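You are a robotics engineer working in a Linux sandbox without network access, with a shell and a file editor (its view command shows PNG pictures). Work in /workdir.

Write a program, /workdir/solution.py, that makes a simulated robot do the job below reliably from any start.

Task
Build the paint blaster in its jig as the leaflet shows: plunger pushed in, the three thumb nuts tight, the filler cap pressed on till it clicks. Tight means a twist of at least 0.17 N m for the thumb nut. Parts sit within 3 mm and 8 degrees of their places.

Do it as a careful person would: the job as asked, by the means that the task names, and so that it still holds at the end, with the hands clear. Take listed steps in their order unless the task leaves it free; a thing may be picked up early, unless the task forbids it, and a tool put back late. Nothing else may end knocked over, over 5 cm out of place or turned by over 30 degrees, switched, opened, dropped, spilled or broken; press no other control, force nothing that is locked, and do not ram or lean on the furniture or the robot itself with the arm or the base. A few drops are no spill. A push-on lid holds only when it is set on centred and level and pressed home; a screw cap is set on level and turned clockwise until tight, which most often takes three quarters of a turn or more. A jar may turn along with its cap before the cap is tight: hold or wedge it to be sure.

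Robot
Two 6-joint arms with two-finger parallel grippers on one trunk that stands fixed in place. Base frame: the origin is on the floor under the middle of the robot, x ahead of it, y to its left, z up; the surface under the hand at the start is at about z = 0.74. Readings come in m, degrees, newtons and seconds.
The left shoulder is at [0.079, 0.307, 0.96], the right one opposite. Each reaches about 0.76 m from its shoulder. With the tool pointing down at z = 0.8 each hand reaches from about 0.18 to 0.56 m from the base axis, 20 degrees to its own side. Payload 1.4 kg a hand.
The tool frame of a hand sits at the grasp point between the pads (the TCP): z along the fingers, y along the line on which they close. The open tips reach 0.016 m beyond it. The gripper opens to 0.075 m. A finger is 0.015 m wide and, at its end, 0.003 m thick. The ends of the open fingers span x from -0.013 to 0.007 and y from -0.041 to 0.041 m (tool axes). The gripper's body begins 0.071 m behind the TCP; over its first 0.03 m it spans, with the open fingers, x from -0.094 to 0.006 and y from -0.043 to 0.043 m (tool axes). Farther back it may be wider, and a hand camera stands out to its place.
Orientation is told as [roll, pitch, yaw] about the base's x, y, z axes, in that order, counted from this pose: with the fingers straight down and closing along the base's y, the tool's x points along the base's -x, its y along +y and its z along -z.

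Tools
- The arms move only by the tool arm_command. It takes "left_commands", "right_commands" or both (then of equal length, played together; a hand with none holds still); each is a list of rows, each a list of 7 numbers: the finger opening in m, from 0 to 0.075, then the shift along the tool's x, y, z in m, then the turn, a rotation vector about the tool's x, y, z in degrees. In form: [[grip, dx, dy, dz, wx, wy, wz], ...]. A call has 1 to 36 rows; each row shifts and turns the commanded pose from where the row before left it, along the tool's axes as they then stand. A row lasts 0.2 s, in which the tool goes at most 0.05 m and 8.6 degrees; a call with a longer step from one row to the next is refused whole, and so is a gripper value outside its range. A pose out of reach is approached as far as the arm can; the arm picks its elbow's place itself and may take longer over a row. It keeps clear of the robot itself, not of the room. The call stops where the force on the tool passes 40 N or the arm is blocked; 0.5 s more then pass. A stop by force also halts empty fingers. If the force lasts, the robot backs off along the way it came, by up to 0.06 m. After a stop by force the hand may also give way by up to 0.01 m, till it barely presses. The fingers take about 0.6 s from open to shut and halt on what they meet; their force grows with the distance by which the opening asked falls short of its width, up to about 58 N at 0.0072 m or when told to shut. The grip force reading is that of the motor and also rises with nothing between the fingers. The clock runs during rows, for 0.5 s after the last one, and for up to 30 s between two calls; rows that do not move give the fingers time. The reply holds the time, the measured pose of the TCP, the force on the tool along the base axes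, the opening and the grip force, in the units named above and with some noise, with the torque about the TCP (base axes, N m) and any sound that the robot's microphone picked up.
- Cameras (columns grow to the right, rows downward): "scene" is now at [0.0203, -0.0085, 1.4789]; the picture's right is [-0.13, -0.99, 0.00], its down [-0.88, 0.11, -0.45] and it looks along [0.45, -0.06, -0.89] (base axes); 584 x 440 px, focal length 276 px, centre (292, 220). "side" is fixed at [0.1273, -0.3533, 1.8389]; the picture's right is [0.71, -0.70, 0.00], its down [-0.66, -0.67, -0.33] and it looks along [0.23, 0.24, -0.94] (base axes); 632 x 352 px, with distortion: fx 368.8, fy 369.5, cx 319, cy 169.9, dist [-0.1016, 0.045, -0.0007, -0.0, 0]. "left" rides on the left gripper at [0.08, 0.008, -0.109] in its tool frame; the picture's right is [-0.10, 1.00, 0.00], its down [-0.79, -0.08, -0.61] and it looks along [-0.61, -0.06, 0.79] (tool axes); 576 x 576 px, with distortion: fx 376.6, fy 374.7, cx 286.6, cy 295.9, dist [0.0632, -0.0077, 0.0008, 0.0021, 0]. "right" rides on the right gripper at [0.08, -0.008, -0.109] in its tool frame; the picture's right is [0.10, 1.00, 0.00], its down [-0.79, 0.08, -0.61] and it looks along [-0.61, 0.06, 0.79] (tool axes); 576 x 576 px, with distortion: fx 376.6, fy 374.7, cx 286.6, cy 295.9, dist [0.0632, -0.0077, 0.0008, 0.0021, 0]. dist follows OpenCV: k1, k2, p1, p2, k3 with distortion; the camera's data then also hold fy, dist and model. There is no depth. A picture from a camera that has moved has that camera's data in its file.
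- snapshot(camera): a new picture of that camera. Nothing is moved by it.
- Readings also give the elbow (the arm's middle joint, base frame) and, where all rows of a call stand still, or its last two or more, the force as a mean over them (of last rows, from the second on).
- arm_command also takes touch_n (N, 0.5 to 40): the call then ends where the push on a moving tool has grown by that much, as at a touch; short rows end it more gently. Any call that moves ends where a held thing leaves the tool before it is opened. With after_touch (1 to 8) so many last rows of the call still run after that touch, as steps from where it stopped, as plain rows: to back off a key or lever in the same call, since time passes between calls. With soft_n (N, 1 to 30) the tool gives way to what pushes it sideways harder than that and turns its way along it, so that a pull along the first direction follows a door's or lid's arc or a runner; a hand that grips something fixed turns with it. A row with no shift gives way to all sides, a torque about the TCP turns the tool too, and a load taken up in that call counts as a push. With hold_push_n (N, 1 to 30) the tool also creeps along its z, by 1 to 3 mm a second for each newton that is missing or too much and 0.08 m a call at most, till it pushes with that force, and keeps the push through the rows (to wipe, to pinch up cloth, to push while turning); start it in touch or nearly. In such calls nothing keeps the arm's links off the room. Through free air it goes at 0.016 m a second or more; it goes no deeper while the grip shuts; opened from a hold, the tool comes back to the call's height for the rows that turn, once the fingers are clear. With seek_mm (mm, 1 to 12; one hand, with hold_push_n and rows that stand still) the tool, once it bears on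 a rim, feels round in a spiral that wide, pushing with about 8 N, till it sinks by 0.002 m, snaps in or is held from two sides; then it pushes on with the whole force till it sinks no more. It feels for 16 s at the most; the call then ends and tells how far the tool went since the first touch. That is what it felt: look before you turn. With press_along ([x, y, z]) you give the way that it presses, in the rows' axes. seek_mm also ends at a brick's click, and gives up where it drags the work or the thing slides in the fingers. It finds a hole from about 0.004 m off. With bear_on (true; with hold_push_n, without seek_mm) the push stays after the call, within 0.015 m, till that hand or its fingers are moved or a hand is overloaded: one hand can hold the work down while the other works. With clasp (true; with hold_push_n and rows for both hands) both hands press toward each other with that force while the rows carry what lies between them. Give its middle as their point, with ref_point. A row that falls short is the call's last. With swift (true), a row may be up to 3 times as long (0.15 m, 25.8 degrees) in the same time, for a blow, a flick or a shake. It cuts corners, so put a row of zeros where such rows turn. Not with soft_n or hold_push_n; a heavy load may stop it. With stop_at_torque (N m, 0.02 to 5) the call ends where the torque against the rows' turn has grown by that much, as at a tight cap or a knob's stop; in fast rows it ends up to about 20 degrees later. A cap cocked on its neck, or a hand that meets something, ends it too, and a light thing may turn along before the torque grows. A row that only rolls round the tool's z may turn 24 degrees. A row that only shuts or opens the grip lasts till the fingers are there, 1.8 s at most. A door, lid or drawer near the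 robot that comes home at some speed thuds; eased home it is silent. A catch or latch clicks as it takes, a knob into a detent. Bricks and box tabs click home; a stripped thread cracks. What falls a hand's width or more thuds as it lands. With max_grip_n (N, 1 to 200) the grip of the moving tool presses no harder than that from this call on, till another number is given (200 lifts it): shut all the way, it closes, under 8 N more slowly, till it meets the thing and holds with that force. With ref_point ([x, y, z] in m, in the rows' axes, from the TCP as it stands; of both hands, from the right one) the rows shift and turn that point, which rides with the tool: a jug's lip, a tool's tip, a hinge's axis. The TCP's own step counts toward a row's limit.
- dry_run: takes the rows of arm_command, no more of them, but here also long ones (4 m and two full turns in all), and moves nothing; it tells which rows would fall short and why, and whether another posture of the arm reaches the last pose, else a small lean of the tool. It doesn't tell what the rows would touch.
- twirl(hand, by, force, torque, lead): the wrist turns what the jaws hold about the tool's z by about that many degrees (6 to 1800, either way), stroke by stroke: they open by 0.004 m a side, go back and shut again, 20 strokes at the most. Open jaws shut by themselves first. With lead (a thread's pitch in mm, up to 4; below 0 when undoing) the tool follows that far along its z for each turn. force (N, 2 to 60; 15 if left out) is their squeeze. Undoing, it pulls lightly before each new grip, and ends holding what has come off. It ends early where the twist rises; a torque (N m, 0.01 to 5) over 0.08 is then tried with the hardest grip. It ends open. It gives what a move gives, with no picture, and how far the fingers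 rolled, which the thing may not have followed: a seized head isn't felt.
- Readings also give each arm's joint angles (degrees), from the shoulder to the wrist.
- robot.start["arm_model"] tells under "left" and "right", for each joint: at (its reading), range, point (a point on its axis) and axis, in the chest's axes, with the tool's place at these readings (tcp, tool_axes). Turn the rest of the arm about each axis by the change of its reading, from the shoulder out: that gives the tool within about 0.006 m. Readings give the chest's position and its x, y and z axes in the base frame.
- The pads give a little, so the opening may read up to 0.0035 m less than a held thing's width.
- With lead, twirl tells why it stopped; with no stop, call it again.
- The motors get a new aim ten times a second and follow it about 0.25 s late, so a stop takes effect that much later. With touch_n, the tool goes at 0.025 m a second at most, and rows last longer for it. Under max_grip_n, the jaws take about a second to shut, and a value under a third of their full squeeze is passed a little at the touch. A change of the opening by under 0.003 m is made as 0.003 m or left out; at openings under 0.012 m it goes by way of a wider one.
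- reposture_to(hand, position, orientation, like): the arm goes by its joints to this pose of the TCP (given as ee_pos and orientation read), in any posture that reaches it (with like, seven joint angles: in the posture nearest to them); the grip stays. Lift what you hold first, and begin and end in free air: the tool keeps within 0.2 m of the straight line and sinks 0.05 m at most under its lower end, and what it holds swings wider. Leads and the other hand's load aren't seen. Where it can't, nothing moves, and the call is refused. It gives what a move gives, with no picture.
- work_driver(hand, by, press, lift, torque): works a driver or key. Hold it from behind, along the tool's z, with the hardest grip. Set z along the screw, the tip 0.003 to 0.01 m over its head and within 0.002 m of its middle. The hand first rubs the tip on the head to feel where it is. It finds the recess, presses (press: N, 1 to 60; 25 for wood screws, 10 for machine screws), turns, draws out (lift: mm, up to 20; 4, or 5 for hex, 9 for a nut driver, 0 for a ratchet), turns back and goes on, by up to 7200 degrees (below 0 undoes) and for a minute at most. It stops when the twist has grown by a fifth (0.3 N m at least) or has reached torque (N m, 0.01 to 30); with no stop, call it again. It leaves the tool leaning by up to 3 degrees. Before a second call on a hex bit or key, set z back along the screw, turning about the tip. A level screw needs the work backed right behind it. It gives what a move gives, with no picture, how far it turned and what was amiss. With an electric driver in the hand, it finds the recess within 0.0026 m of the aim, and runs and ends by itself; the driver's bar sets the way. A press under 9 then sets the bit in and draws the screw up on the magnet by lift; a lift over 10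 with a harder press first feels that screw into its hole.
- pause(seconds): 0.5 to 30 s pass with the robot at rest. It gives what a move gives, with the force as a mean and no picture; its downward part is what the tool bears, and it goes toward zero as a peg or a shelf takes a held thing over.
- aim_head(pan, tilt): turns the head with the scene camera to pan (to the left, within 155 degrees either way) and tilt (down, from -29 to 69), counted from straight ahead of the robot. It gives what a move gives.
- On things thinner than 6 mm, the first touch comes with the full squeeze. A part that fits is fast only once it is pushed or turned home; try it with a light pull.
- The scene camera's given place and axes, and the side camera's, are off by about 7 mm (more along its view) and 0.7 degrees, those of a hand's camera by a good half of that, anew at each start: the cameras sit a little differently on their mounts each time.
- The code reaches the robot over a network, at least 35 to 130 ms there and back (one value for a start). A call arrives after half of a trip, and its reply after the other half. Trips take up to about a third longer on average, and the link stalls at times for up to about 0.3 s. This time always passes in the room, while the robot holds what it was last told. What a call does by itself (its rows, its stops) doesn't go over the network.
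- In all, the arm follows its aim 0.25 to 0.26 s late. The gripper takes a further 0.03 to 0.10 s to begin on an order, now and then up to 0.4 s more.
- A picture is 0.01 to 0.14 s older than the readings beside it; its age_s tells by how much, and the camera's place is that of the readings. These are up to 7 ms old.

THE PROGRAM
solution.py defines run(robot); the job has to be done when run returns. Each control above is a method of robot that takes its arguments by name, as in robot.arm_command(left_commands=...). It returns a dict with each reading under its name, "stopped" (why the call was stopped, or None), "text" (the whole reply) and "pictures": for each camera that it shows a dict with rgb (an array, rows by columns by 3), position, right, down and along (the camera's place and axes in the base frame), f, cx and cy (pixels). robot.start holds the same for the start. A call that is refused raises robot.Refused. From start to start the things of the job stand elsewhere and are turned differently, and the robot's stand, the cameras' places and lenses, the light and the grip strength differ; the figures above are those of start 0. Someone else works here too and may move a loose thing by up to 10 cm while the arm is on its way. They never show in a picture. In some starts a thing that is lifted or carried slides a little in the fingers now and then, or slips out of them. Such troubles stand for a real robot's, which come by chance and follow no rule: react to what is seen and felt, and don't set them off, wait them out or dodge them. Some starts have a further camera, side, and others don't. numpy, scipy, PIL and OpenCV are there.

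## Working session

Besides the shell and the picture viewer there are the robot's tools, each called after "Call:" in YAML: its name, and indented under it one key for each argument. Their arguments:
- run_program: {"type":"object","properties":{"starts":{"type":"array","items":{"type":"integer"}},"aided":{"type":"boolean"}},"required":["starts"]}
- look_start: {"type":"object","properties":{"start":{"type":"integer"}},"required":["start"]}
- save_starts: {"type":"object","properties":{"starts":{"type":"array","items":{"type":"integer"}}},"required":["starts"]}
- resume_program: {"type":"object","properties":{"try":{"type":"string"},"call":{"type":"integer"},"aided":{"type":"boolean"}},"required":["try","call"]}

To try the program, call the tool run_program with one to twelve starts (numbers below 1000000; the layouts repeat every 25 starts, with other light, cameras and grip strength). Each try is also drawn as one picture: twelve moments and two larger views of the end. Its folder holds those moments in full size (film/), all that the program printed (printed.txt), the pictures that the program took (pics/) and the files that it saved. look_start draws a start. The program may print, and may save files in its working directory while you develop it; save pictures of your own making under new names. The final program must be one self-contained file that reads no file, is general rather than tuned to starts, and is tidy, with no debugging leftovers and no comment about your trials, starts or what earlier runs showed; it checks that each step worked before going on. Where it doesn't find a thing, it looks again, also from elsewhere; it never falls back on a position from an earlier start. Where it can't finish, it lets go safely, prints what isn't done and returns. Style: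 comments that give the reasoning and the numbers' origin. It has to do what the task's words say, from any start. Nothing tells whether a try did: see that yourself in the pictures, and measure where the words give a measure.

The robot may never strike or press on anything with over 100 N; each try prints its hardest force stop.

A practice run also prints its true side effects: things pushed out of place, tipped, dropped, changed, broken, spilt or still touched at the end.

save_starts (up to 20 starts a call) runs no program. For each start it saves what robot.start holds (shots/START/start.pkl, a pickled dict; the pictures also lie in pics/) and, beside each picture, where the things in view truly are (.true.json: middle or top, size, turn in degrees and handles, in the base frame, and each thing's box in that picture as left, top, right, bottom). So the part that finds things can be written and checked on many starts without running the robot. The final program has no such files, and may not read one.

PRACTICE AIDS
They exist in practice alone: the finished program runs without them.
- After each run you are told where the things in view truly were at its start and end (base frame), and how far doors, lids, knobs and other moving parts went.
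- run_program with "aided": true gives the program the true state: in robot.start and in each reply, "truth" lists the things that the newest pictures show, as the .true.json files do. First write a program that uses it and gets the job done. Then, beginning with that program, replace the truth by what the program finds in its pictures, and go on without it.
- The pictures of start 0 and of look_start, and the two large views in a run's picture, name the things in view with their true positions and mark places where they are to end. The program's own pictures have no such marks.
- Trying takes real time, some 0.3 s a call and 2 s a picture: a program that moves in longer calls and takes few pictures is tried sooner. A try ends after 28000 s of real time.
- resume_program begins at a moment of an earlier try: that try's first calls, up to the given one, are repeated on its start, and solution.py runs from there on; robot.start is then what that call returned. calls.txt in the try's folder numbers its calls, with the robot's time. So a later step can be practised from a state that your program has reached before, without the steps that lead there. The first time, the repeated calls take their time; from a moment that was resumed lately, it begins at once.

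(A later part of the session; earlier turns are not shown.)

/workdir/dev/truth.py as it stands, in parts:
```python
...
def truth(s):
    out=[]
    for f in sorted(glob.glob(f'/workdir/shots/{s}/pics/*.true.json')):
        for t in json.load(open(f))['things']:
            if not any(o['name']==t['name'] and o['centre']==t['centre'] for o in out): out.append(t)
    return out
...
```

```bash
cd /workdir; cat src/e_bench.py src/f_find.py
```

```text
# ---------------------------------------------------------------------------------------------
# The bench: what stands where, how the hands get about, and how the jig calibrates them.
# ---------------------------------------------------------------------------------------------
class Failed(Exception):
    """A step that couldn't be done."""


class Part:
    def __init__(self, kind, T, score=0.0):
        self.kind, self.T, self.score, self.seated = kind, T, score, False

    @property
    def body(self):
        return self.kind.shape, self.T

    @property
    def middle(self):
        return apply(self.T, self.kind.shape.middle)


def clearance(body, others):
    """About the least distance in mm from a body to the others, up to 30; below zero they overlap."""
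    (shape, T), least = body, 30.0
    for other, B in others:
        M = inv(B) @ T
        if np.linalg.norm(apply(M, shape.middle) - other.middle) < shape.radius + other.radius + least:
            for inner, P in ((other, apply(M, shape.points)), (shape, apply(inv(M), other.points))):
                P = P[((P > inner.verts.min(0) - least) & (P < inner.verts.max(0) + least)).all(1)]
                if len(P):
                    least = min(least, max(-inner.depth_of(P).max(), -30.0))
                    if least <= 0:
                        return least
    return least


def lowest(bodies):
    return min(apply(T, shape.verts)[:, 2].min() for shape, T in bodies)


class Bench:
    def __init__(self, robot):
        self.robot = robot
        self.arms = [Arm(robot, 'left'), Arm(robot, 'right')]
        self.jig = None
        self.furniture = [(PLATFORM, np.eye(4))]
        self.parts = []

    def bodies(self, but=None):
        """All that is known to lie on the table."""
        return [(JIG, self.jig)] + [p.body for p in self.parts if p is not but]

    def travel(self, arm, goal, load=None):
        """Up, across by the joints and down. A load is a shape with its pose in the tool frame."""
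        def carried(T):
            return [(hand_shape(round(arm.width)), T)] + ([(load[0], T @ load[1])] if load else [])

        def raised(T):
            return shift(z=max(0.0, CRUISE - lowest(carried(T)))) @ T

        def across(*stops):
            q = [arm.joints(T) for T in stops]
            q = np.vstack([np.linspace(a, b, int(np.abs(b - a).max() / 5) + 2) for a, b in zip(q, q[1:])])
            return [raised(arm.placed(shift(*arm.foot) @ forward(v), arm.errors)) for v in q]

        up, over = raised(arm.tool), raised(goal)
        # Where the leaflet or the robot's plate is in the way, the hand goes by way of mid-air.
        ways = [[up, over]] + [[up] + [arm.facing(arm.bearing(T[:3, 3]), out, 930) for T in (up, over)] + [over]
                               for out in (380, 300)]
        for stops in ways:
            path = across(*stops)
            room = [min(clearance(b, self.furniture) for b in carried(T)) for T in path]
            if min(room) >= min(20, room[0], room[-1]) - 1:
                break
        arm.loosen(1.0)
        return arm.move(*[leg for leg, far in ((up, gap(arm.tool, up)[0] > 1), (path, True),
                                               (goal, gap(goal, over)[0] > 1)) if far], afresh=True)

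    def park(self, arm):
        """Folded and swung outward, the arm is clear of the other one and of the head's view."""
        goal = arm.facing(45 * arm.side, 235, 980)
        if gap(arm.tool, goal)[0] > 40:
            self.travel(arm, goal)

    def find_jig(self):
        """The shell is one of the large teal patches in the head's view."""
        for pan, tilt in ((None, None), (0, 55), (20, 60), (-20, 60)):
            if tilt:
                self.robot.aim_head(pan=pan, tilt=tilt)
            pic = Picture(self.robot.snapshot(camera='scene')['pictures']['scene'])
            fits = []
            for px in patches(hued(pic, 'teal', np.ones(pic.size[::-1], bool)))[:4]:
                # The muzzle points to the right, and the shell's middle of area is at (93, 20).
                T = flat(*pic.on_level(px.mean(0), TABLE + BOARD + 8)[0, :2], TABLE + BOARD, -90) @ shift(-93, -20)
                fits += search(pic, JIG, T, 45, np.arange(-15, 16, 3), count=2)
            best = max(fits, key=lambda f: f.score, default=None)
            if best and best.score > 0.28:
                self.jig = flat(*best.T[:2, 3], TABLE + BOARD, yaw_of(best.T))
                # The leaflet stands somewhere behind the jig and faces the robot.
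                fits = search(pic, LEAFLET, self.jig @ flat(105, 275, -BOARD, 90), 240, np.arange(-30, 31, 2), count=6)
                self.furniture.append((LEAFLET, max(fits, key=lambda f: f.score).T))
                return
        raise Failed('the jig is not in sight')

    def hand_in(self, arm, pic, pieces='fingers roots body'):
        return hand_shape(round(arm.width), pieces), pic.cam @ inv(arm.seat())

    def fix_camera(self, arm, pic):
        """Learns where the camera sits on the hand from the outline of the fingers."""
        shape, T = self.hand_in(arm, pic, 'fingers')
        spread = arm.spread(arm.seat)
        fit = Fit(pic, shape, T, 2 * spread + spread_of(0.3, 0.05), 24 if spread.max() > 1.5 else 3.5,
                  [self.hand_in(arm, pic, 'roots body')], pic.cam)
        if fit.score > 0.6:
            # The model of the fingers is good to some tenths of a mm, however often they are seen.
            cover = np.linalg.inv(fit.info + np.diag(spread_of(20, 3) ** -2.0)) * 4 + np.diag(spread_of(0.3, 0.05) ** 2)
            arm.learn(arm.seat, inv(fit.T) @ pic.cam, cover)
            pic.cam = arm.camera(arm.errors)
        return fit

    def fix(self, arm, pic, held=()):
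        """Learns from the jig where the camera truly is. Gives False if the jig doesn't show well."""
        others = [self.hand_in(arm, pic), *held] + [p.body for p in self.parts if p.seated]
        spread = arm.spread(arm.camera)
        reach = pic.f[0] * np.linalg.norm(spread[3:]) + pic.scale(self.jig[:3, 3]) * np.linalg.norm(spread[:3])
        spread = 2 * spread + spread_of(3, 0.7)

        def refined(T, reach):
            return Fit(pic, JIG, T, spread, reach, others, pic.cam, most=900)

        fit = refined(self.jig, min(6 + 1.5 * reach, 24))
        if fit.length < 300:
            return False
        if fit.score < 0.5:
            guesses = search(pic, JIG, self.jig, 70 if reach > 20 else 20, np.arange(-9, 10, 3), others, 3)
            fit = max([fit] + [refined(g.T, 16) for g in guesses], key=lambda f: f.score)
        if fit.score < 0.36:
            return False
        cover = np.linalg.inv(fit.info + np.diag(spread_of(50, 8) ** -2.0)) * 4
        arm.learn(arm.camera, self.jig @ inv(fit.T) @ pic.cam, cover)
        pic.cam = arm.camera(arm.errors)
        return True

    def view_of(self, arm, p, distance, turns=(0, 30, -30, 60, -60), leans=(0, 15, 30, 45)):
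        """A tool pose in reach that shows p in the picture's free half, or None."""
        for lean in leans:
            for angle in turns:
                T = tool_at((0, 0, 0), arm.bearing(p) + angle, lean)
                # The fingers begin 33 degrees off the tool's axis; the free half's middle is at 18.
                eye = arm.seat()[:3, 3] + distance * apply(turn(Y, -18), Z)
                T = shift(*p - apply(T, eye)) @ T
                hand = hand_shape(round(WIDE)), T
                if arm.slack(T) > 3 and lowest([hand]) > CRUISE and clearance(hand, self.furniture) > 25:
                    return T
        return None
# ---------------------------------------------------------------------------------------------
# Finding the loose parts. Patches in the picture only suggest them: the table bears splashes of
# the same paints, so the outline has to fit as well, and in every picture that shows the place.
# ---------------------------------------------------------------------------------------------
def bare_table(bench, pic):
    """A mask of the pixels that show the table top, or something loose on it."""
    px = np.stack(np.meshgrid(*[np.arange(2, n, 4) for n in pic.size]), -1)
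    P = pic.on_level(px, TABLE)
    place = apply(inv(bench.jig), P)[:, :2]
    # Beyond 600 mm a pixel is too coarse for the small parts.
    bare = ((place > TOP[0] - 25) & (place < TOP[1])).all(1) & (np.linalg.norm(P - pic.cam[:3, 3], axis=1) < 600)
    known = [pic.hand, (JIG, bench.jig), *bench.furniture] + [p.body for p in bench.parts if p.seated]
    bare[bare] = cast([(shape, inv(pic.cam) @ T) for shape, T in known], pic.rays(px)[bare])[3] < 0
    bare = cv2.resize(bare.reshape(px.shape[:2]).astype(np.uint8), pic.size.tolist(), interpolation=cv2.INTER_NEAREST)
    return cv2.erode(bare, disc(9)) > 0


def suggestions(bench, pic, kinds):
    """(kind, where the middle of its painted portion may be) for each patch of a fitting hue and size."""
    table = bare_table(bench, pic)
    if table.sum() < 2000:
        return
    # Grey parts show by their sharp edges alone; shadows are softer than 3.5% a pixel.
    tone = tones(pic.layer(0.9))
    sharp = np.hypot(*np.gradient(tone[..., 0])) > 0.035
    gaudy = np.linalg.norm(tone[..., 1:] - np.median(tone[table][:, 1:], axis=0), axis=2) > 0.25
    sharp &= table & (cv2.dilate(gaudy.astype(np.uint8), disc(7)) == 0)
    grey = patches(cv2.morphologyEx(cv2.morphologyEx(sharp.astype(np.uint8), cv2.MORPH_CLOSE, disc(11)),
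                                    cv2.MORPH_OPEN, disc(5)))
    for kind in kinds:
        for px in grey if kind.paint in ('white', 'metal', 'black') else patches(hued(pic, kind.paint, table) & table):
            z = TABLE + kind.patch[2]
            (x, y), sides, _ = cv2.minAreaRect(pic.on_level(px, z)[:, :2].astype(np.float32))
            if 0.6 * kind.size[0] < max(sides) < 1.35 * np.linalg.norm(kind.size) + 14 and min(sides) > 0.4 * kind.size[1]:
                yield kind, np.array([x, y, z]), pic.scale((x, y, z))


def lying(kind, T):
    """The pose T with the part settled on the table. Only the plunger may lie aslant."""
    return T if kind is PLUNGER else flat(*T[:2, 3], TABLE, yaw_of(T))


def lying_spread(kind):
    """How far a loose part may be off in a picture: the camera's height is known to about 2 mm."""
    return spread_of((6, 6, 2), (12, 4, 8) if kind is PLUNGER else (0.7, 0.7, 8))


def refit(bench, pic, part, reach=7.0):
    """The part fitted anew within `reach` mm of where it is believed to be."""
    others = [pic.hand] + bench.bodies(but=part)
    return Fit(pic, part.kind.shape, part.T, lying_spread(part.kind), reach * pic.scale(part.middle), others,
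               part.T @ shift(*part.kind.shape.middle), most=300)


def seek_out(bench, pic, kind, p):
    """The best fit of that kind of part with its painted portion near p."""
    # The plunger's rod slopes down to the table by 4.5 degrees.
    T = shift(*p) @ turn(Y, -4.5 * (kind is PLUNGER)) @ shift(*-kind.patch)
    turns = np.arange(0, kind.period or 1, 4 if kind is COVER else 7.5)
    fits = search(pic, kind.shape, T, 7 + 0.12 * kind.size[0], turns, [pic.hand, (JIG, bench.jig)], 4, kind.patch)
    return max(fits, key=lambda f: f.score, default=None)


def overlap(a, b):
    return (REST not in (a.kind, b.kind) or a.kind is b.kind) and clearance(a.body, [b.body]) < -2


def find_parts(bench, pics, wanted):
    """Adds to the bench's parts the best-founded ones of the wanted kinds, as many as are listed."""
    tried, found = [], []
    hints = [(scale, pic, kind, p) for pic in pics for kind, p, scale in suggestions(bench, pic, dict.fromkeys(wanted))]
    for _, pic, kind, p in sorted(hints, key=lambda h: -h[0]):
        known = any(f.kind.paint == kind.paint and f.score > 0.5 and f.kind.shape.depth_of(apply(inv(f.T), [p]))[0] > -6
                    for f in found + bench.parts)
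        if known or sum(k is kind and np.linalg.norm(p - q) < 12 for k, q in tried) >= 3:
            continue
        tried.append((kind, p))
        fit = seek_out(bench, pic, kind, p)
        if fit is None or fit.score < 0.3 or fit.clear < 0.6:
            continue
        part = Part(kind, lying(kind, fit.T))
        views = [q for q in pics if q.inside(q.pixels(part.middle)) and 0.6 < q.scale(part.middle) < 6]
        fits = [refit(bench, q, part, 5) for q in sorted(views, key=lambda q: -q.scale(part.middle))[:5]]
        fits = [f for f in fits if f.clear > 0.7]
        if fits:
            # Near views count most. A little weight on zero favours what is seen more than once.
            weights = np.array([f.length for f in fits])
            part.score = weights @ [f.score for f in fits] / (weights.sum() + 0.1 * weights.max())
            found.append(part)
    wanted = list(wanted)
    for part in sorted(found, key=lambda f: -f.score):
        if part.score > 0.25 and part.kind in wanted and not any(overlap(part, p) for p in bench.parts):
            bench.parts.append(part)
            wanted.remove(part.kind)
    bench.rivals = found
    return wanted
```

```bash
cd /workdir; cat src/g_plan.py; cat dev/lib.py dev/hooks.py dev/build.py dev/x_survey.py dev/t4.py dev/t5.py dev/truth.py
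```

```text
# ---------------------------------------------------------------------------------------------
# Planning grasps. Pointing down, a hand reaches only 490 mm from its foot, and parts lie up to
# 700 away; so the fingers may lean about the line on which they close, which leaves the pads flat.
# ---------------------------------------------------------------------------------------------
LEANS = (0, 10, 20, 28, 35, 41, 46, -12, -24)
# The plunger is lowered into the muzzle's notch with its tip 5 mm short of the cylinder.
STROKE = 48.0


class Grasp:
    """A way to hold a part: T is the tool's pose in the part's frame."""

    def __init__(self, kind, grip, yaw, lean, along):
        x, y, _, self.width, tips, bear, _ = grip
        self.kind, self.lean = kind, lean
        T = tool_at((0, 0, 0), 0, lean)
        pad = apply(T, [(u, 0, z) for z in np.arange(16, -9, -1.0)
                        for u in np.arange(6, np.interp(-z, (-16, 8), (-4.9, -26.7)), -1.0)])
        bearing = pad[pad[:, 2] - pad[:, 2].min() < 2 * (bear - tips)]
        self.T = flat(x, y, tips, yaw) @ shift(along - bearing[:, 0].mean(), 0, -pad[:, 2].min()) @ T
        self.cost = (lean / 32) ** 2 + abs(along) / 40 + 0.3 * kind.grips.index(grip) + 0.2 * (lean < 0)

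    def hand(self, T, spare):
        """The hand on a part at T, opened by `spare` mm more than the part is wide."""
        return hand_shape(round(min(self.width + spare, WIDE))), T @ self.T

    def possible(self):
        """The open fingers touch no other piece of the part, and the camera stays off the table."""
        hand = self.hand(np.eye(4), 5)
        return (clearance(hand, [(self.kind.shape, np.eye(4))]) > 1
                and lowest([(hand_shape(0, 'body wrist'), self.T)]) > 10)


@functools.cache
def grasps_of(kind):
    return sorted([Grasp(kind, grip, yaw, lean, along) for grip in kind.grips for lean in LEANS for along in grip[6]
                   for yaw in (range(0, 360, 15) if grip[2] is None else (grip[2] - 90, grip[2] + 90))],
                  key=lambda g: g.cost)


def strain(arm, T):
    """A cost for working at T and at cruising height above it; infinite out of reach."""
    slack = min(arm.slack(T), arm.slack(shift(z=max(15.0, CRUISE + 20 - T[2, 3])) @ T))
    return np.inf if slack < 0 else 1.5 * max(0.0, 1 - slack / 14) ** 2


def room_for(bench, grasp, T, spare, part, rises=(0, 8, 20, 40)):
    """The hand's clearance on its way down to a part at T."""
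    things, least = bench.bodies(but=part), 30.0
    for rise in rises:
        hand = grasp.hand(shift(z=rise) @ T, spare)
        # The leaflet and the robot's plate are known less well than the parts.
        least = min(least, clearance(hand, things), clearance(hand, bench.furniture) - 12)
        if least <= 0:
            break
    return least


def pick_cost(bench, grasp, T, part):
    """The cost of taking the part at T, and how much wider than it the fingers should come down."""
    spares = [s for s in (24, 16, 10) if grasp.width + s < WIDE + 6 or s == 10]
    for spare in spares:
        room = room_for(bench, grasp, T, spare, part)
        if room > 4 or (spare == 10 and room > 1):
            return 0.3 * spares.index(spare) + max(0.0, 4 - room) / 4, spare
    return np.inf, 0


def stations(kind, seat):
    """The poses that a part passes in the jig, the first one being reached from above."""
    if kind is PLUNGER:
        return [seat @ shift(STROKE), seat]
    if kind is NUT:
        return [seat, seat @ turn(Z, -STROKE_TURN / 2), seat @ turn(Z, STROKE_TURN / 2)]
    return [seat]


STROKE_TURN = 50.0


def seatings(bench, part, seat):
    """All ways to hold the part in its seat, as (cost, arm, grasp, the seat turned as its form allows)."""
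    kind, ways = part.kind, []
    for grasp in grasps_of(kind):
        for T in [seat @ turn(Z, a) for a in range(0, 360, kind.period or 360)]:
            costs = [max(strain(arm, S @ grasp.T) for S in stations(kind, T)) for arm in bench.arms]
            if min(costs) < np.inf and grasp.possible:
                room = min(room_for(bench, grasp, S, 4, part) for S in stations(kind, T))
                if room > 0.3:
                    ways += [(grasp.cost + c + max(0.0, 3 - room) / 3, arm, grasp, T)
                             for c, arm in zip(costs, bench.arms) if c < np.inf]
    return sorted(ways, key=lambda w: w[0])


def takings(bench, part, T, ways, limit=np.inf):
    """The cheapest of the ways that can also take the part at T: (cost, way, pose, spare), or None."""
    # A round part may be taken from any side.
    poses = [T @ turn(Z, a) for a in range(0, 360, 360 if part.kind.period else 20)]
    best = None
    for way in ways:
        if way[0] >= limit:
            break
        for cost, k in sorted((way[0] + strain(way[1], P @ way[2].T), k) for k, P in enumerate(poses)):
            if cost >= limit:
                break
            extra, spare = pick_cost(bench, way[2], poses[k], part)
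            if cost + extra < limit:
                limit = cost + extra
                best = limit, way, poses[k], spare
    return best


def free_spots(bench, part):
    """Places on the table with room round them, the ones near the jig first."""
    things = bench.bodies(but=part) + bench.furniture[1:]
    spots = apply(bench.jig, [(x, y, -BOARD) for x in range(-400, 621, 30) for y in range(-150, 231, 30)])
    edge = np.minimum(apply(inv(bench.jig), spots)[:, :2] - TOP[0], 1e3).min(1)
    room = np.min([-shape.depth_of(apply(inv(T), spots + (0, 0, 4))) for shape, T in things] + [edge + 10], axis=0)
    spots = spots[room > 0.6 * part.kind.shape.radius + 18]
    return spots[np.argsort(np.linalg.norm(spots - apply(bench.jig, (100, 0, 0)), axis=1))]


def staging(bench, part, ways):
    """A plan to lay the part down where it is easy to take: a taking whose way ends on the table."""
    kind, best, limit = part.kind, None, np.inf
    fetches = []
    for grasp in grasps_of(kind):
        for arm in bench.arms:
            if len(fetches) < 14 and strain(arm, part.T @ grasp.T) < np.inf and grasp.possible:
                taking = takings(bench, part, part.T, [(grasp.cost / 2, arm, grasp, None)])
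                fetches += [taking] if taking else []
    level = inv(flat(*part.middle[:2], TABLE, yaw_of(part.T))) @ part.T
    for spot in free_spots(bench, part)[::2][:45]:
        for yaw in range(0, 360, 20):
            T = flat(*spot, yaw) @ level
            for cost, (_, arm, grasp, _), P, spare in sorted(fetches, key=lambda f: f[0])[:6]:
                S = T @ inv(part.T) @ P
                cost += ways[0][0] + strain(arm, S @ grasp.T) + np.linalg.norm(spot - part.middle) / 1500
                if cost > limit - 0.05 or clearance((kind.shape, T), bench.bodies(but=part)) < 12:
                    continue
                cost += pick_cost(bench, grasp, S, part)[0] - ways[0][0]
                then = takings(bench, part, T, ways[:4], limit - cost - 0.05) if cost < limit else None
                if then:
                    limit = cost + then[0]
                    best = limit, (cost, arm, grasp, S), P, spare
    return best


def plan(bench, part, seat):
    """The next taking of the part, and whether it leads to the seat or only to a better place."""
    ways = seatings(bench, part, seat)
    if not ways:
        raise Failed(f'no hand can set the {part.kind.name} in its place')
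    direct = takings(bench, part, part.T, ways)
    # Laying a part down and taking it again is worth about as much as a lean of 35 degrees.
    if direct is None or direct[0] > ways[0][0] + 1.3:
        staged = staging(bench, part, ways)
        if staged and (direct is None or staged[0] + 0.8 < direct[0]):
            return staged, False
    if direct is None:
        raise Failed(f'the {part.kind.name} is out of reach')
    return direct, True
import glob,json,pickle,sys,time
for _f in sorted(glob.glob('/workdir/src/[a-y]_*.py')): exec(compile(open(_f).read(),_f,'exec'))
np.set_printoptions(precision=2,suppress=True,linewidth=170)
def loadpic(f):
    p=json.load(open(f.replace('.png','.json'))); p['rgb']=cv2.imread(f)[:,:,::-1].copy(); return Picture(p)
def draw(pic,px,col=(0,0,255),sc=3,im=None,gam=0.7):
    if im is None: im=cv2.resize((255*(pic.rgb[:,:,::-1]/255.)**gam).astype(np.uint8),None,fx=sc,fy=sc,interpolation=cv2.INTER_CUBIC)
    for p in px: cv2.circle(im,tuple((((p+0.5)*sc-0.5)*16).round().astype(int).tolist()),12,col,-1,cv2.LINE_AA,4)
    return im
def crop(pic,c,r,sc,px=(),gam=0.7,flip=True):
    M=np.array([[sc,0,(r-c[0])*sc],[0,sc,(r-c[1])*sc]],float); n=int(2*r*sc)
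    im=cv2.warpAffine((255*(pic.rgb[:,:,::-1]/255.)**gam).astype(np.uint8),M,(n,n),flags=cv2.INTER_CUBIC)
    for k,q in enumerate(px):
        for p in q: cv2.circle(im,tuple(((M@np.r_[p,1])*16).round().astype(int).tolist()),11,[(0,0,255),(0,255,0),(255,0,0),(255,0,255)][k%4],-1,cv2.LINE_AA,4)
    return im[::-1,::-1].copy() if flip else im
def tile(ims,cols,f='/workdir/tmp/a.png'):
    h=max(i.shape[0] for i in ims); w=max(i.shape[1] for i in ims)
    ims=[cv2.copyMakeBorder(i,0,h-i.shape[0],0,w-i.shape[1],0) for i in ims]
    while len(ims)%cols: ims.append(np.zeros_like(ims[0]))
    cv2.imwrite(f,np.vstack([np.hstack(ims[i:i+cols]) for i in range(0,len(ims),cols)]))
def rp(prm): return ' '.join(f'{k}={v:.1f}' for k,v in prm.items())
def reading(r,h):
    return pose(Rotation.from_euler('xyz',r[h+'_orientation'],degrees=True).as_matrix()@np.diag([-1,1,-1]),np.array(r[h+'_ee_pos'])*1000)
def bundle2(fn,prm,free,views,Ts,sig,pri=2.0,step=2.0,rough=False):
    """views: dict(pic, g(group), arg, up, keep, mask); Ts: {group: [T, T0, weights]}"""
    m=len(free); G_=list(Ts); N=m+6*len(G_); H=np.zeros((N,N)); b=np.zeros(N); res=[]; cache={}
    for j,g in enumerate(G_):
        ix=np.arange(m+6*j,m+6*j+6); T,T0,pw=Ts[g]; H[ix,ix]+=np.r_[[.02]*3,[20]*3]+pw; b[ix]-=pw*untwist(inv(T0)@T)
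    for v in views:
        arg=v.get('arg',()); 
        if arg not in cache:
            sh=Shape(fn(prm,*arg),step,rough); dV=[]
            for k in free:
                q=dict(prm); q[k]+=0.05; dV.append((np.vstack([s.reshape(-1,3) for s,_ in fn(q,*arg)])-sh.verts)/0.05)
            cache[arg]=sh,np.array(dV).reshape(m,len(sh.verts),3)
        sh,dV=cache[arg]; j=G_.index(v['g']); ix=np.r_[:m,m+6*j:m+6*j+6]; T=Ts[v['g']][0]; pic=v['pic']
        e=Edges(pic,sh,T,v.get('others',()),most=2000)
        if v.get('keep'): e.only(v['keep'](sh.points[e.index]))
        if v.get('outline'): e.only(e.outline)
        if v.get('mask') is not None:
            px=pic.pixels(apply(T,sh.points[e.index])).round().astype(int); e.only(~v['mask'][px[:,1],px[:,0]])
        i=e.index; v['px']=pic.pixels(apply(T,sh.points[i]))
        if len(i)==0: res.append((0,0)); continue
        o,w,G=e.match(T,sig); q=w.mean(); w=w*e.weight; P=sh.points[i]
        f=sh.frac[i][None,:,None]; dP=dV[:,sh.ends[i,0]]*(1-f)+dV[:,sh.ends[i,1]]*f
        J=np.c_[(dP*G).sum(2).T,G,np.cross(P,G)]
        H[np.ix_(ix,ix)]+=J.T@(J*w[:,None]); b[ix]+=J.T@(w*o); res.append((np.sqrt((w*o*o).sum()/max(w.sum(),1e-9)),q))
    H[np.arange(m),np.arange(m)]+=4/pri**2
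    d=np.linalg.solve(H,b)
    for k,x in zip(free,d): prm[k]+=x
    for j,g in enumerate(G_): Ts[g][0]=Ts[g][0]@twist(d[m+6*j:m+6*j+6])
    return np.array(res)
MOUNT={h:pose(square_up(np.array([[s*.0965,.9953,0],[-.7870,s*.0763,-.6122],[-.6093,s*.059,.7907]]).T),(80,-8*s,-109.4)) for h,s in (('left',-1),('right',1))}
def outline(pic,sh,T,others=()): return pic.pixels(apply(T,sh.points[Edges(pic,sh,T,others,2000).index]))
@functools.cache
def runlog(run): return pickle.load(open(f'/workdir/runs/{run}/log.pkl','rb'))
def runpic(run,n,cam=None):
    calls=[l[1] for l in runlog(run) if l[0]=='call' and l[2]=='snapshot']
    fs=sorted(glob.glob(f'/workdir/runs/{run}/pics/*.png'),key=lambda f:int(f.split('/')[-1].split('_')[0]))
    p=loadpic(fs[len(fs)-len(calls)+calls.index(n)])
    if cam is not None: p.cam=cam
    return p
def label(im,t): cv2.putText(im,str(t),(4,16),0,0.5,(0,0,0),3); cv2.putText(im,str(t),(4,16),0,0.5,(255,255,255),1); return im
def whole(pic,px=(),sc=0.6,flip=True): return crop(pic,pic.size/2,pic.size[0]/2,sc,px,flip=flip)
class _R: pass
def survey_of(run):
    from truth import start,truth
    s=int(run.split('start')[1])%25; L=runlog(run); r=_R(); r.start=start(s); b=Bench(r)
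    _,_,_,b.jig,lf=[l for l in L if l[2]=='jig'][0]; b.furniture.append((LEAFLET,lf)); pics=[]
    for a in b.arms:
        a.told_seat=None
        _,_,_,_,a.errors,a.doubt=[l for l in L if l[2]=='errors' and l[3]==a.name][0]
        for l in L:
            if l[2]=='view' and l[3]==a.name:
                p=runpic(run,l[4]); a.read=l[5]; a.told_seat=inv(a.read)@p.told
                p.cam=l[8] if l[9] else a.camera(a.errors*np.r_[np.ones(15),np.zeros(6)]); p.hand=b.hand_in(a,p); p.call=l[4]; pics.append(p)
    t=truth(s); S=[x for x in t if 'shell' in x['name']][0]['centre']
    M=b.jig@inv(flat(S[0]*1000,S[1]*1000,748,-90)@shift(-103.5,5,0))
    return b,pics,[(x['name'],apply(M,np.array(x['centre'])*1000),x['yaw']+yaw_of(M),x['tilt']) for x in t]
# dev only: logging
import pickle as _pk, time as _tm
LOG=[]; PICS=[]
class Log:
    def __init__(s,robot): s.r=robot; s.start=robot.start; s.Refused=robot.Refused; s.n=0
    def __getattr__(s,n):
        f=getattr(s.r,n)
        def g(**k):
            s.n+=1; CUR['n']=s.n
            r=f(**k)
            for p in (r.get('pictures') or {}).values(): p['call']=s.n; p['camera']=k.get('camera')
            LOG.append(('call',s.n,n,k,{a:b for a,b in r.items() if a!='pictures'})); return r
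        return g
CUR={'n':0}
_pi=Picture.__init__
def _pinit(self,data): _pi(self,data); self.call=data.get('call',0); self.name=data.get('camera')
Picture.__init__=_pinit
def note(*a): LOG.append(('note',CUR['n'])+a)
def save(): _pk.dump(LOG,open('log.pkl','wb'))
np.set_printoptions(precision=2,suppress=True,linewidth=170)
import glob,sys
src=[open(f).read().rstrip('\n') for f in sorted(glob.glob('/workdir/src/*.py'))]
src+=[open('/workdir/dev/'+f).read() for f in sys.argv[1:]]
open('/workdir/solution.py','w').write('\n\n\n'.join(src)+'\n')
def run(robot):
    robot=Log(robot)
    try:
        b=Bench(robot)
        for a in b.arms: b.park(a)
        b.find_jig(); note('jig',b.jig,b.furniture[1][1])
        for a in b.arms:
            s=a.side
            for x,y,d,t in ((0,0,400,0),(0,0,280,70),(0,0,280,-70),(0,0,260,0),(200,110,360,0),(190,350,380,0),(-40,370,380,0),(-110,130,340,0)):
                T=b.view_of(a,apply(b.jig,(105-s*y,x,0)),d,[t+k for k in (0,-20,20,-40,40,-70,70)])
                if T is None: print('no view',a.name,x,y); continue
                if not b.travel(a,T): print(a.stopped)
                off=untwist(inv(a.tool)@T)*[1,1,1,57.3,57.3,57.3]
                pic=a.snapshot(); c0=pic.cam
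                f=b.fix_camera(a,pic); c1=pic.cam; ok=b.fix(a,pic)
                note('view',a.name,pic.call,a.read,a.width,c1,pic.cam,ok,f.score,a.errors.copy(),T); note('off',a.name,off)
            note('errors',a.name,a.errors.copy(),a.doubt.copy())
            b.park(a)
    finally: save()
from lib import *
NAMES={'pump cylinder':CYLINDER,'blaster plunger':PLUNGER,'valve block':VALVE,'blaster barrel':BARREL,'nozzle':NOZZLE,'blaster trigger':TRIGGER,'trigger spring':SPRING,'air chamber':CHAMBER,'blaster tank':TANK,'blaster cover':COVER,'filler cap':CAP,'thumb nut':NUT,'plunger rest':REST}
def report(b,t):
    out=[]
    for p in b.parts:
        c=[(np.linalg.norm(x[1][:2]-p.middle[:2]),wrap(yaw_of(p.T)-x[2],p.kind.period or 1e-3)) for x in t if NAMES.get(x[0]) is p.kind]
        d,a=min(c) if c else (-1,0)
        riv=max([r.score for r in b.rivals if r not in b.parts and ((r.kind is p.kind and all(np.linalg.norm(r.middle-q.middle)>10 for q in b.parts if q.kind is p.kind)) or (r.kind is not p.kind and overlap(r,p)))],default=0)
        out.append(f"{p.kind.name.split()[-1][:4]} {p.score:.2f}"+(f"/{riv:.2f}" if riv>.25 else '')+(f" !{d:.0f}mm{a:.0f}d" if d>6 or d<0 or abs(a)>5 else ''))
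    return ' | '.join(out)
if __name__=='__main__':
  for run in sys.argv[1:]:
    b,pics,t=survey_of(run); t0=time.time()
    miss=find_parts(b,pics,ORDER+[REST])
    print(run,round(time.time()-t0),'s',len(b.rivals),'MISS',[k.name for k in miss],report(b,t))
from t4 import *
from truth import *
OFF={VALVE:(-2.4,0),TRIGGER:(-1,9.5),TANK:(0,5.2),COVER:(-103.5,5)}
def true_bench(s):
    r=type('R',(),{})(); r.start=start(s); b=Bench(r); t=truth(s); S=[x for x in t if 'shell' in x['name']][0]['centre']
    b.jig=flat(S[0]*1000,S[1]*1000,748,-90)@shift(-103.5,5,0); b.furniture.append((LEAFLET,b.jig@flat(105,260,-8,90)))
    for x in t:
        k=NAMES.get(x['name'])
        if k: b.parts.append(Part(k,flat(x['centre'][0]*1000,x['centre'][1]*1000,740,x['yaw'])@shift(*OFF.get(k,(0,0)))))
    return b
if __name__=='__main__':
  for s in eval(sys.argv[1]):
    b=true_bench(s); out=[]; t0=time.time()
    for i,k in enumerate(ORDER):
        seat=b.jig@k.seats[ORDER[:i].count(k)]
        p=next((p for p in b.parts if p.kind is k and not p.seated),None)
        if p is None: p=Part(k,seat); b.parts.append(p); p.seated=True; continue
        o=k.name.split()[-1][:3]+':'
        try:
            for _ in range(3):
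                (c,(_,arm,g,T),P,spare),direct=plan(b,p,seat)
                o+=f"{arm.name[0].upper()}{g.lean}"+(f"({c:.1f})" if c>1.8 else '')+('' if direct else '>')
                p.T=T
                if direct: break
        except Failed as e: o+='FAIL '+str(e)[:7]
        p.T=seat; p.seated=True; out.append(o)
    print(s,round(time.time()-t0),' '.join(out),flush=True)
import json,glob,pickle,numpy as np
def truth(s):
    out=[]
    for f in sorted(glob.glob(f'/workdir/shots/{s}/pics/*.true.json')):
        for t in json.load(open(f))['things']:
            if not any(o['name']==t['name'] and o['centre']==t['centre'] for o in out): out.append(t)
    return out
def start(s): return pickle.load(open(f'/workdir/shots/{s}/start.pkl','rb'))
```

View /workdir/start0/pics/000_scene.png

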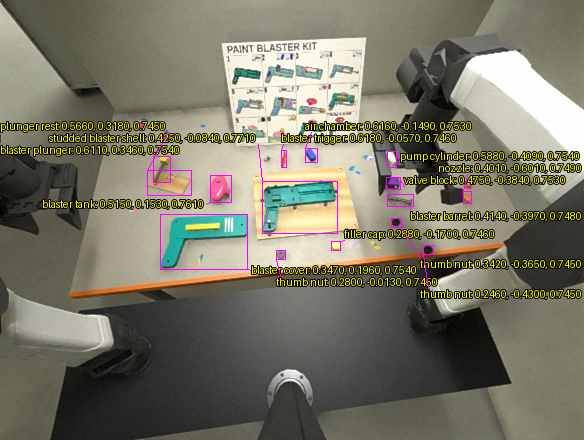

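View /workdir/tmp/leaf0.png

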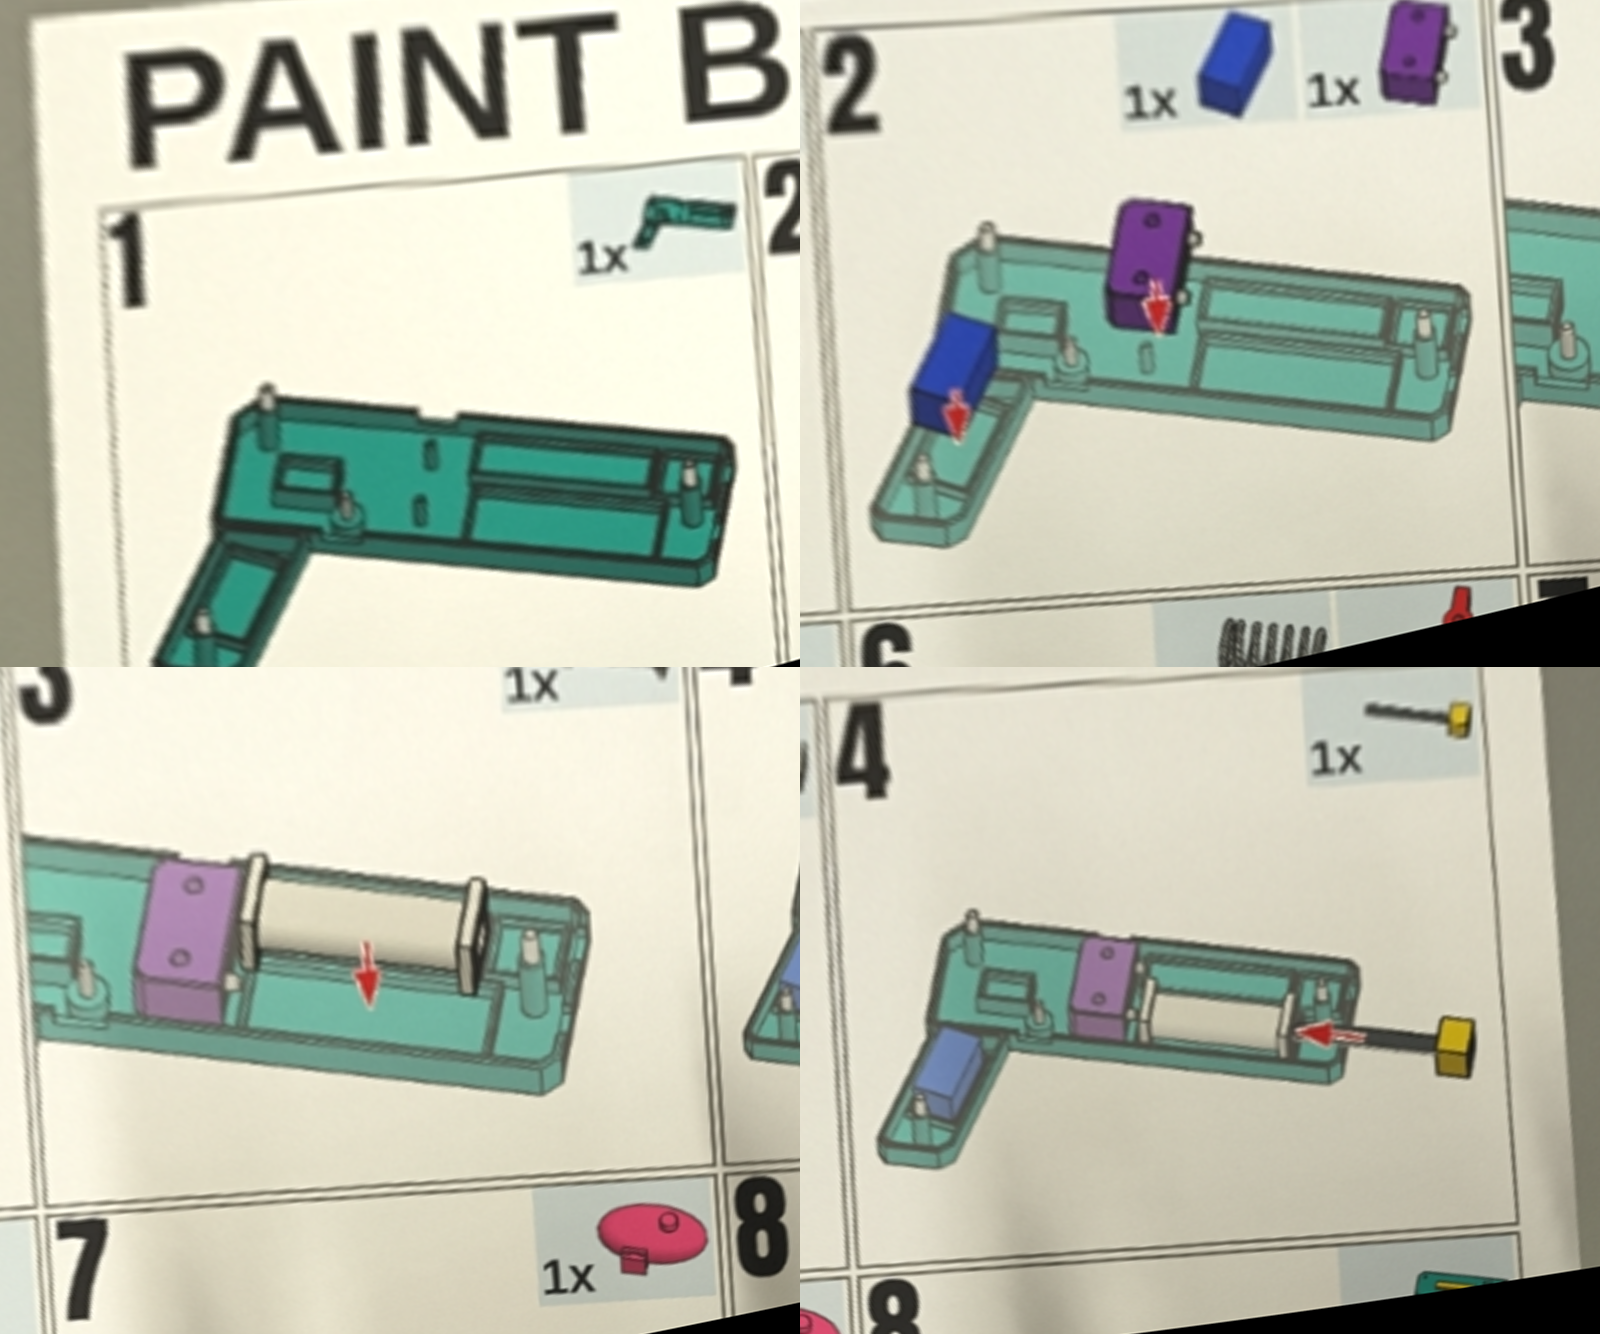

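```bash
cd /workdir; ls tmp | head -80; ls runs; python - <<'E'
import sys; sys.path.insert(0,'dev')
from truth import *
for t in truth(0): print({k:v for k,v in t.items() if k!='box'})
E
```

```text
a.png
b.png
c.png
finger.pkl
leaf0.png
leaf1.png
leaf2.png
maskR.npy
o1
o2
shell.pkl
shell2.pkl
shell3.pkl
shell4.pkl
shell5.pkl
shell6.pkl
002_start1
004_start0
005_start0
006_start0
007_start0
008_start1
008_start10
009_start10
009_start4
010_start10
011_start4
012_start0
012_start3
013_start26
013_start27
013_start30
013_start34
013_start37
013_start39
013_start41
013_start44
{'name': 'pump cylinder', 'centre': [0.588, -0.409, 0.754], 'size': [0.08, 0.028, 0.028], 'yaw': 24.0, 'tilt': 0, 'foot_top_z': [0.74, 0.768]}
{'name': 'blaster plunger', 'centre': [0.611, 0.346, 0.754], 'size': [0.096, 0.022, 0.022], 'yaw': -15.0, 'tilt': 3, 'foot_top_z': [0.74, 0.768]}
{'name': 'valve block', 'centre': [0.475, -0.384, 0.753], 'size': [0.035, 0.05, 0.025], 'yaw': 169.0, 'tilt': 0, 'foot_top_z': [0.74, 0.765]}
{'name': 'blaster barrel', 'centre': [0.414, -0.397, 0.748], 'size': [0.074, 0.016, 0.016], 'yaw': -111.0, 'tilt': 0, 'foot_top_z': [0.74, 0.756]}
{'name': 'nozzle', 'centre': [0.401, -0.601, 0.749], 'size': [0.045, 0.018, 0.018], 'yaw': -147.0, 'tilt': 0, 'foot_top_z': [0.74, 0.758]}
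{'name': 'blaster trigger', 'centre': [0.618, -0.057, 0.746], 'size': [0.016, 0.063, 0.012], 'yaw': 73.0, 'tilt': 0, 'foot_top_z': [0.74, 0.752]}
{'name': 'trigger spring', 'centre': [0.623, -0.001, 0.746], 'size': [0.022, 0.013, 0.013], 'yaw': -49.0, 'tilt': 0, 'foot_top_z': [0.74, 0.753]}
{'name': 'air chamber', 'centre': [0.616, -0.149, 0.753], 'size': [0.022, 0.042, 0.026], 'yaw': -68.0, 'tilt': 0, 'foot_top_z': [0.74, 0.766]}
{'name': 'blaster tank', 'centre': [0.515, 0.153, 0.761], 'size': [0.096, 0.062, 0.042], 'yaw': -11.0, 'tilt': 0, 'foot_top_z': [0.74, 0.782]}
{'name': 'blaster cover', 'centre': [0.347, 0.196, 0.754], 'size': [0.233, 0.15, 0.027], 'yaw': -93.0, 'tilt': 0, 'foot_top_z': [0.74, 0.767]}
{'name': 'filler cap', 'centre': [0.288, -0.17, 0.746], 'size': [0.023, 0.023, 0.012], 'yaw': -65.0, 'tilt': 0, 'foot_top_z': [0.74, 0.752]}
{'name': 'thumb nut', 'centre': [0.342, -0.365, 0.745], 'size': [0.024, 0.024, 0.011], 'yaw': 109.0, 'tilt': 0, 'foot_top_z': [0.74, 0.751]}
{'name': 'thumb nut', 'centre': [0.28, -0.013, 0.745], 'size': [0.024, 0.024, 0.011], 'yaw': -135.0, 'tilt': 0, 'foot_top_z': [0.74, 0.751]}
{'name': 'thumb nut', 'centre': [0.246, -0.43, 0.745], 'size': [0.024, 0.024, 0.011], 'yaw': -69.0, 'tilt': 0, 'foot_top_z': [0.74, 0.751]}
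{'name': 'studded blaster shell', 'centre': [0.425, -0.084, 0.771], 'size': [0.233, 0.15, 0.045], 'yaw': -90.0, 'tilt': 0, 'foot_top_z': [0.748, 0.793]}
{'name': 'plunger rest', 'centre': [0.566, 0.318, 0.745], 'size': [0.124, 0.064, 0.011], 'yaw': -113.0, 'tilt': 0, 'foot_top_z': [0.74, 0.751]}
```

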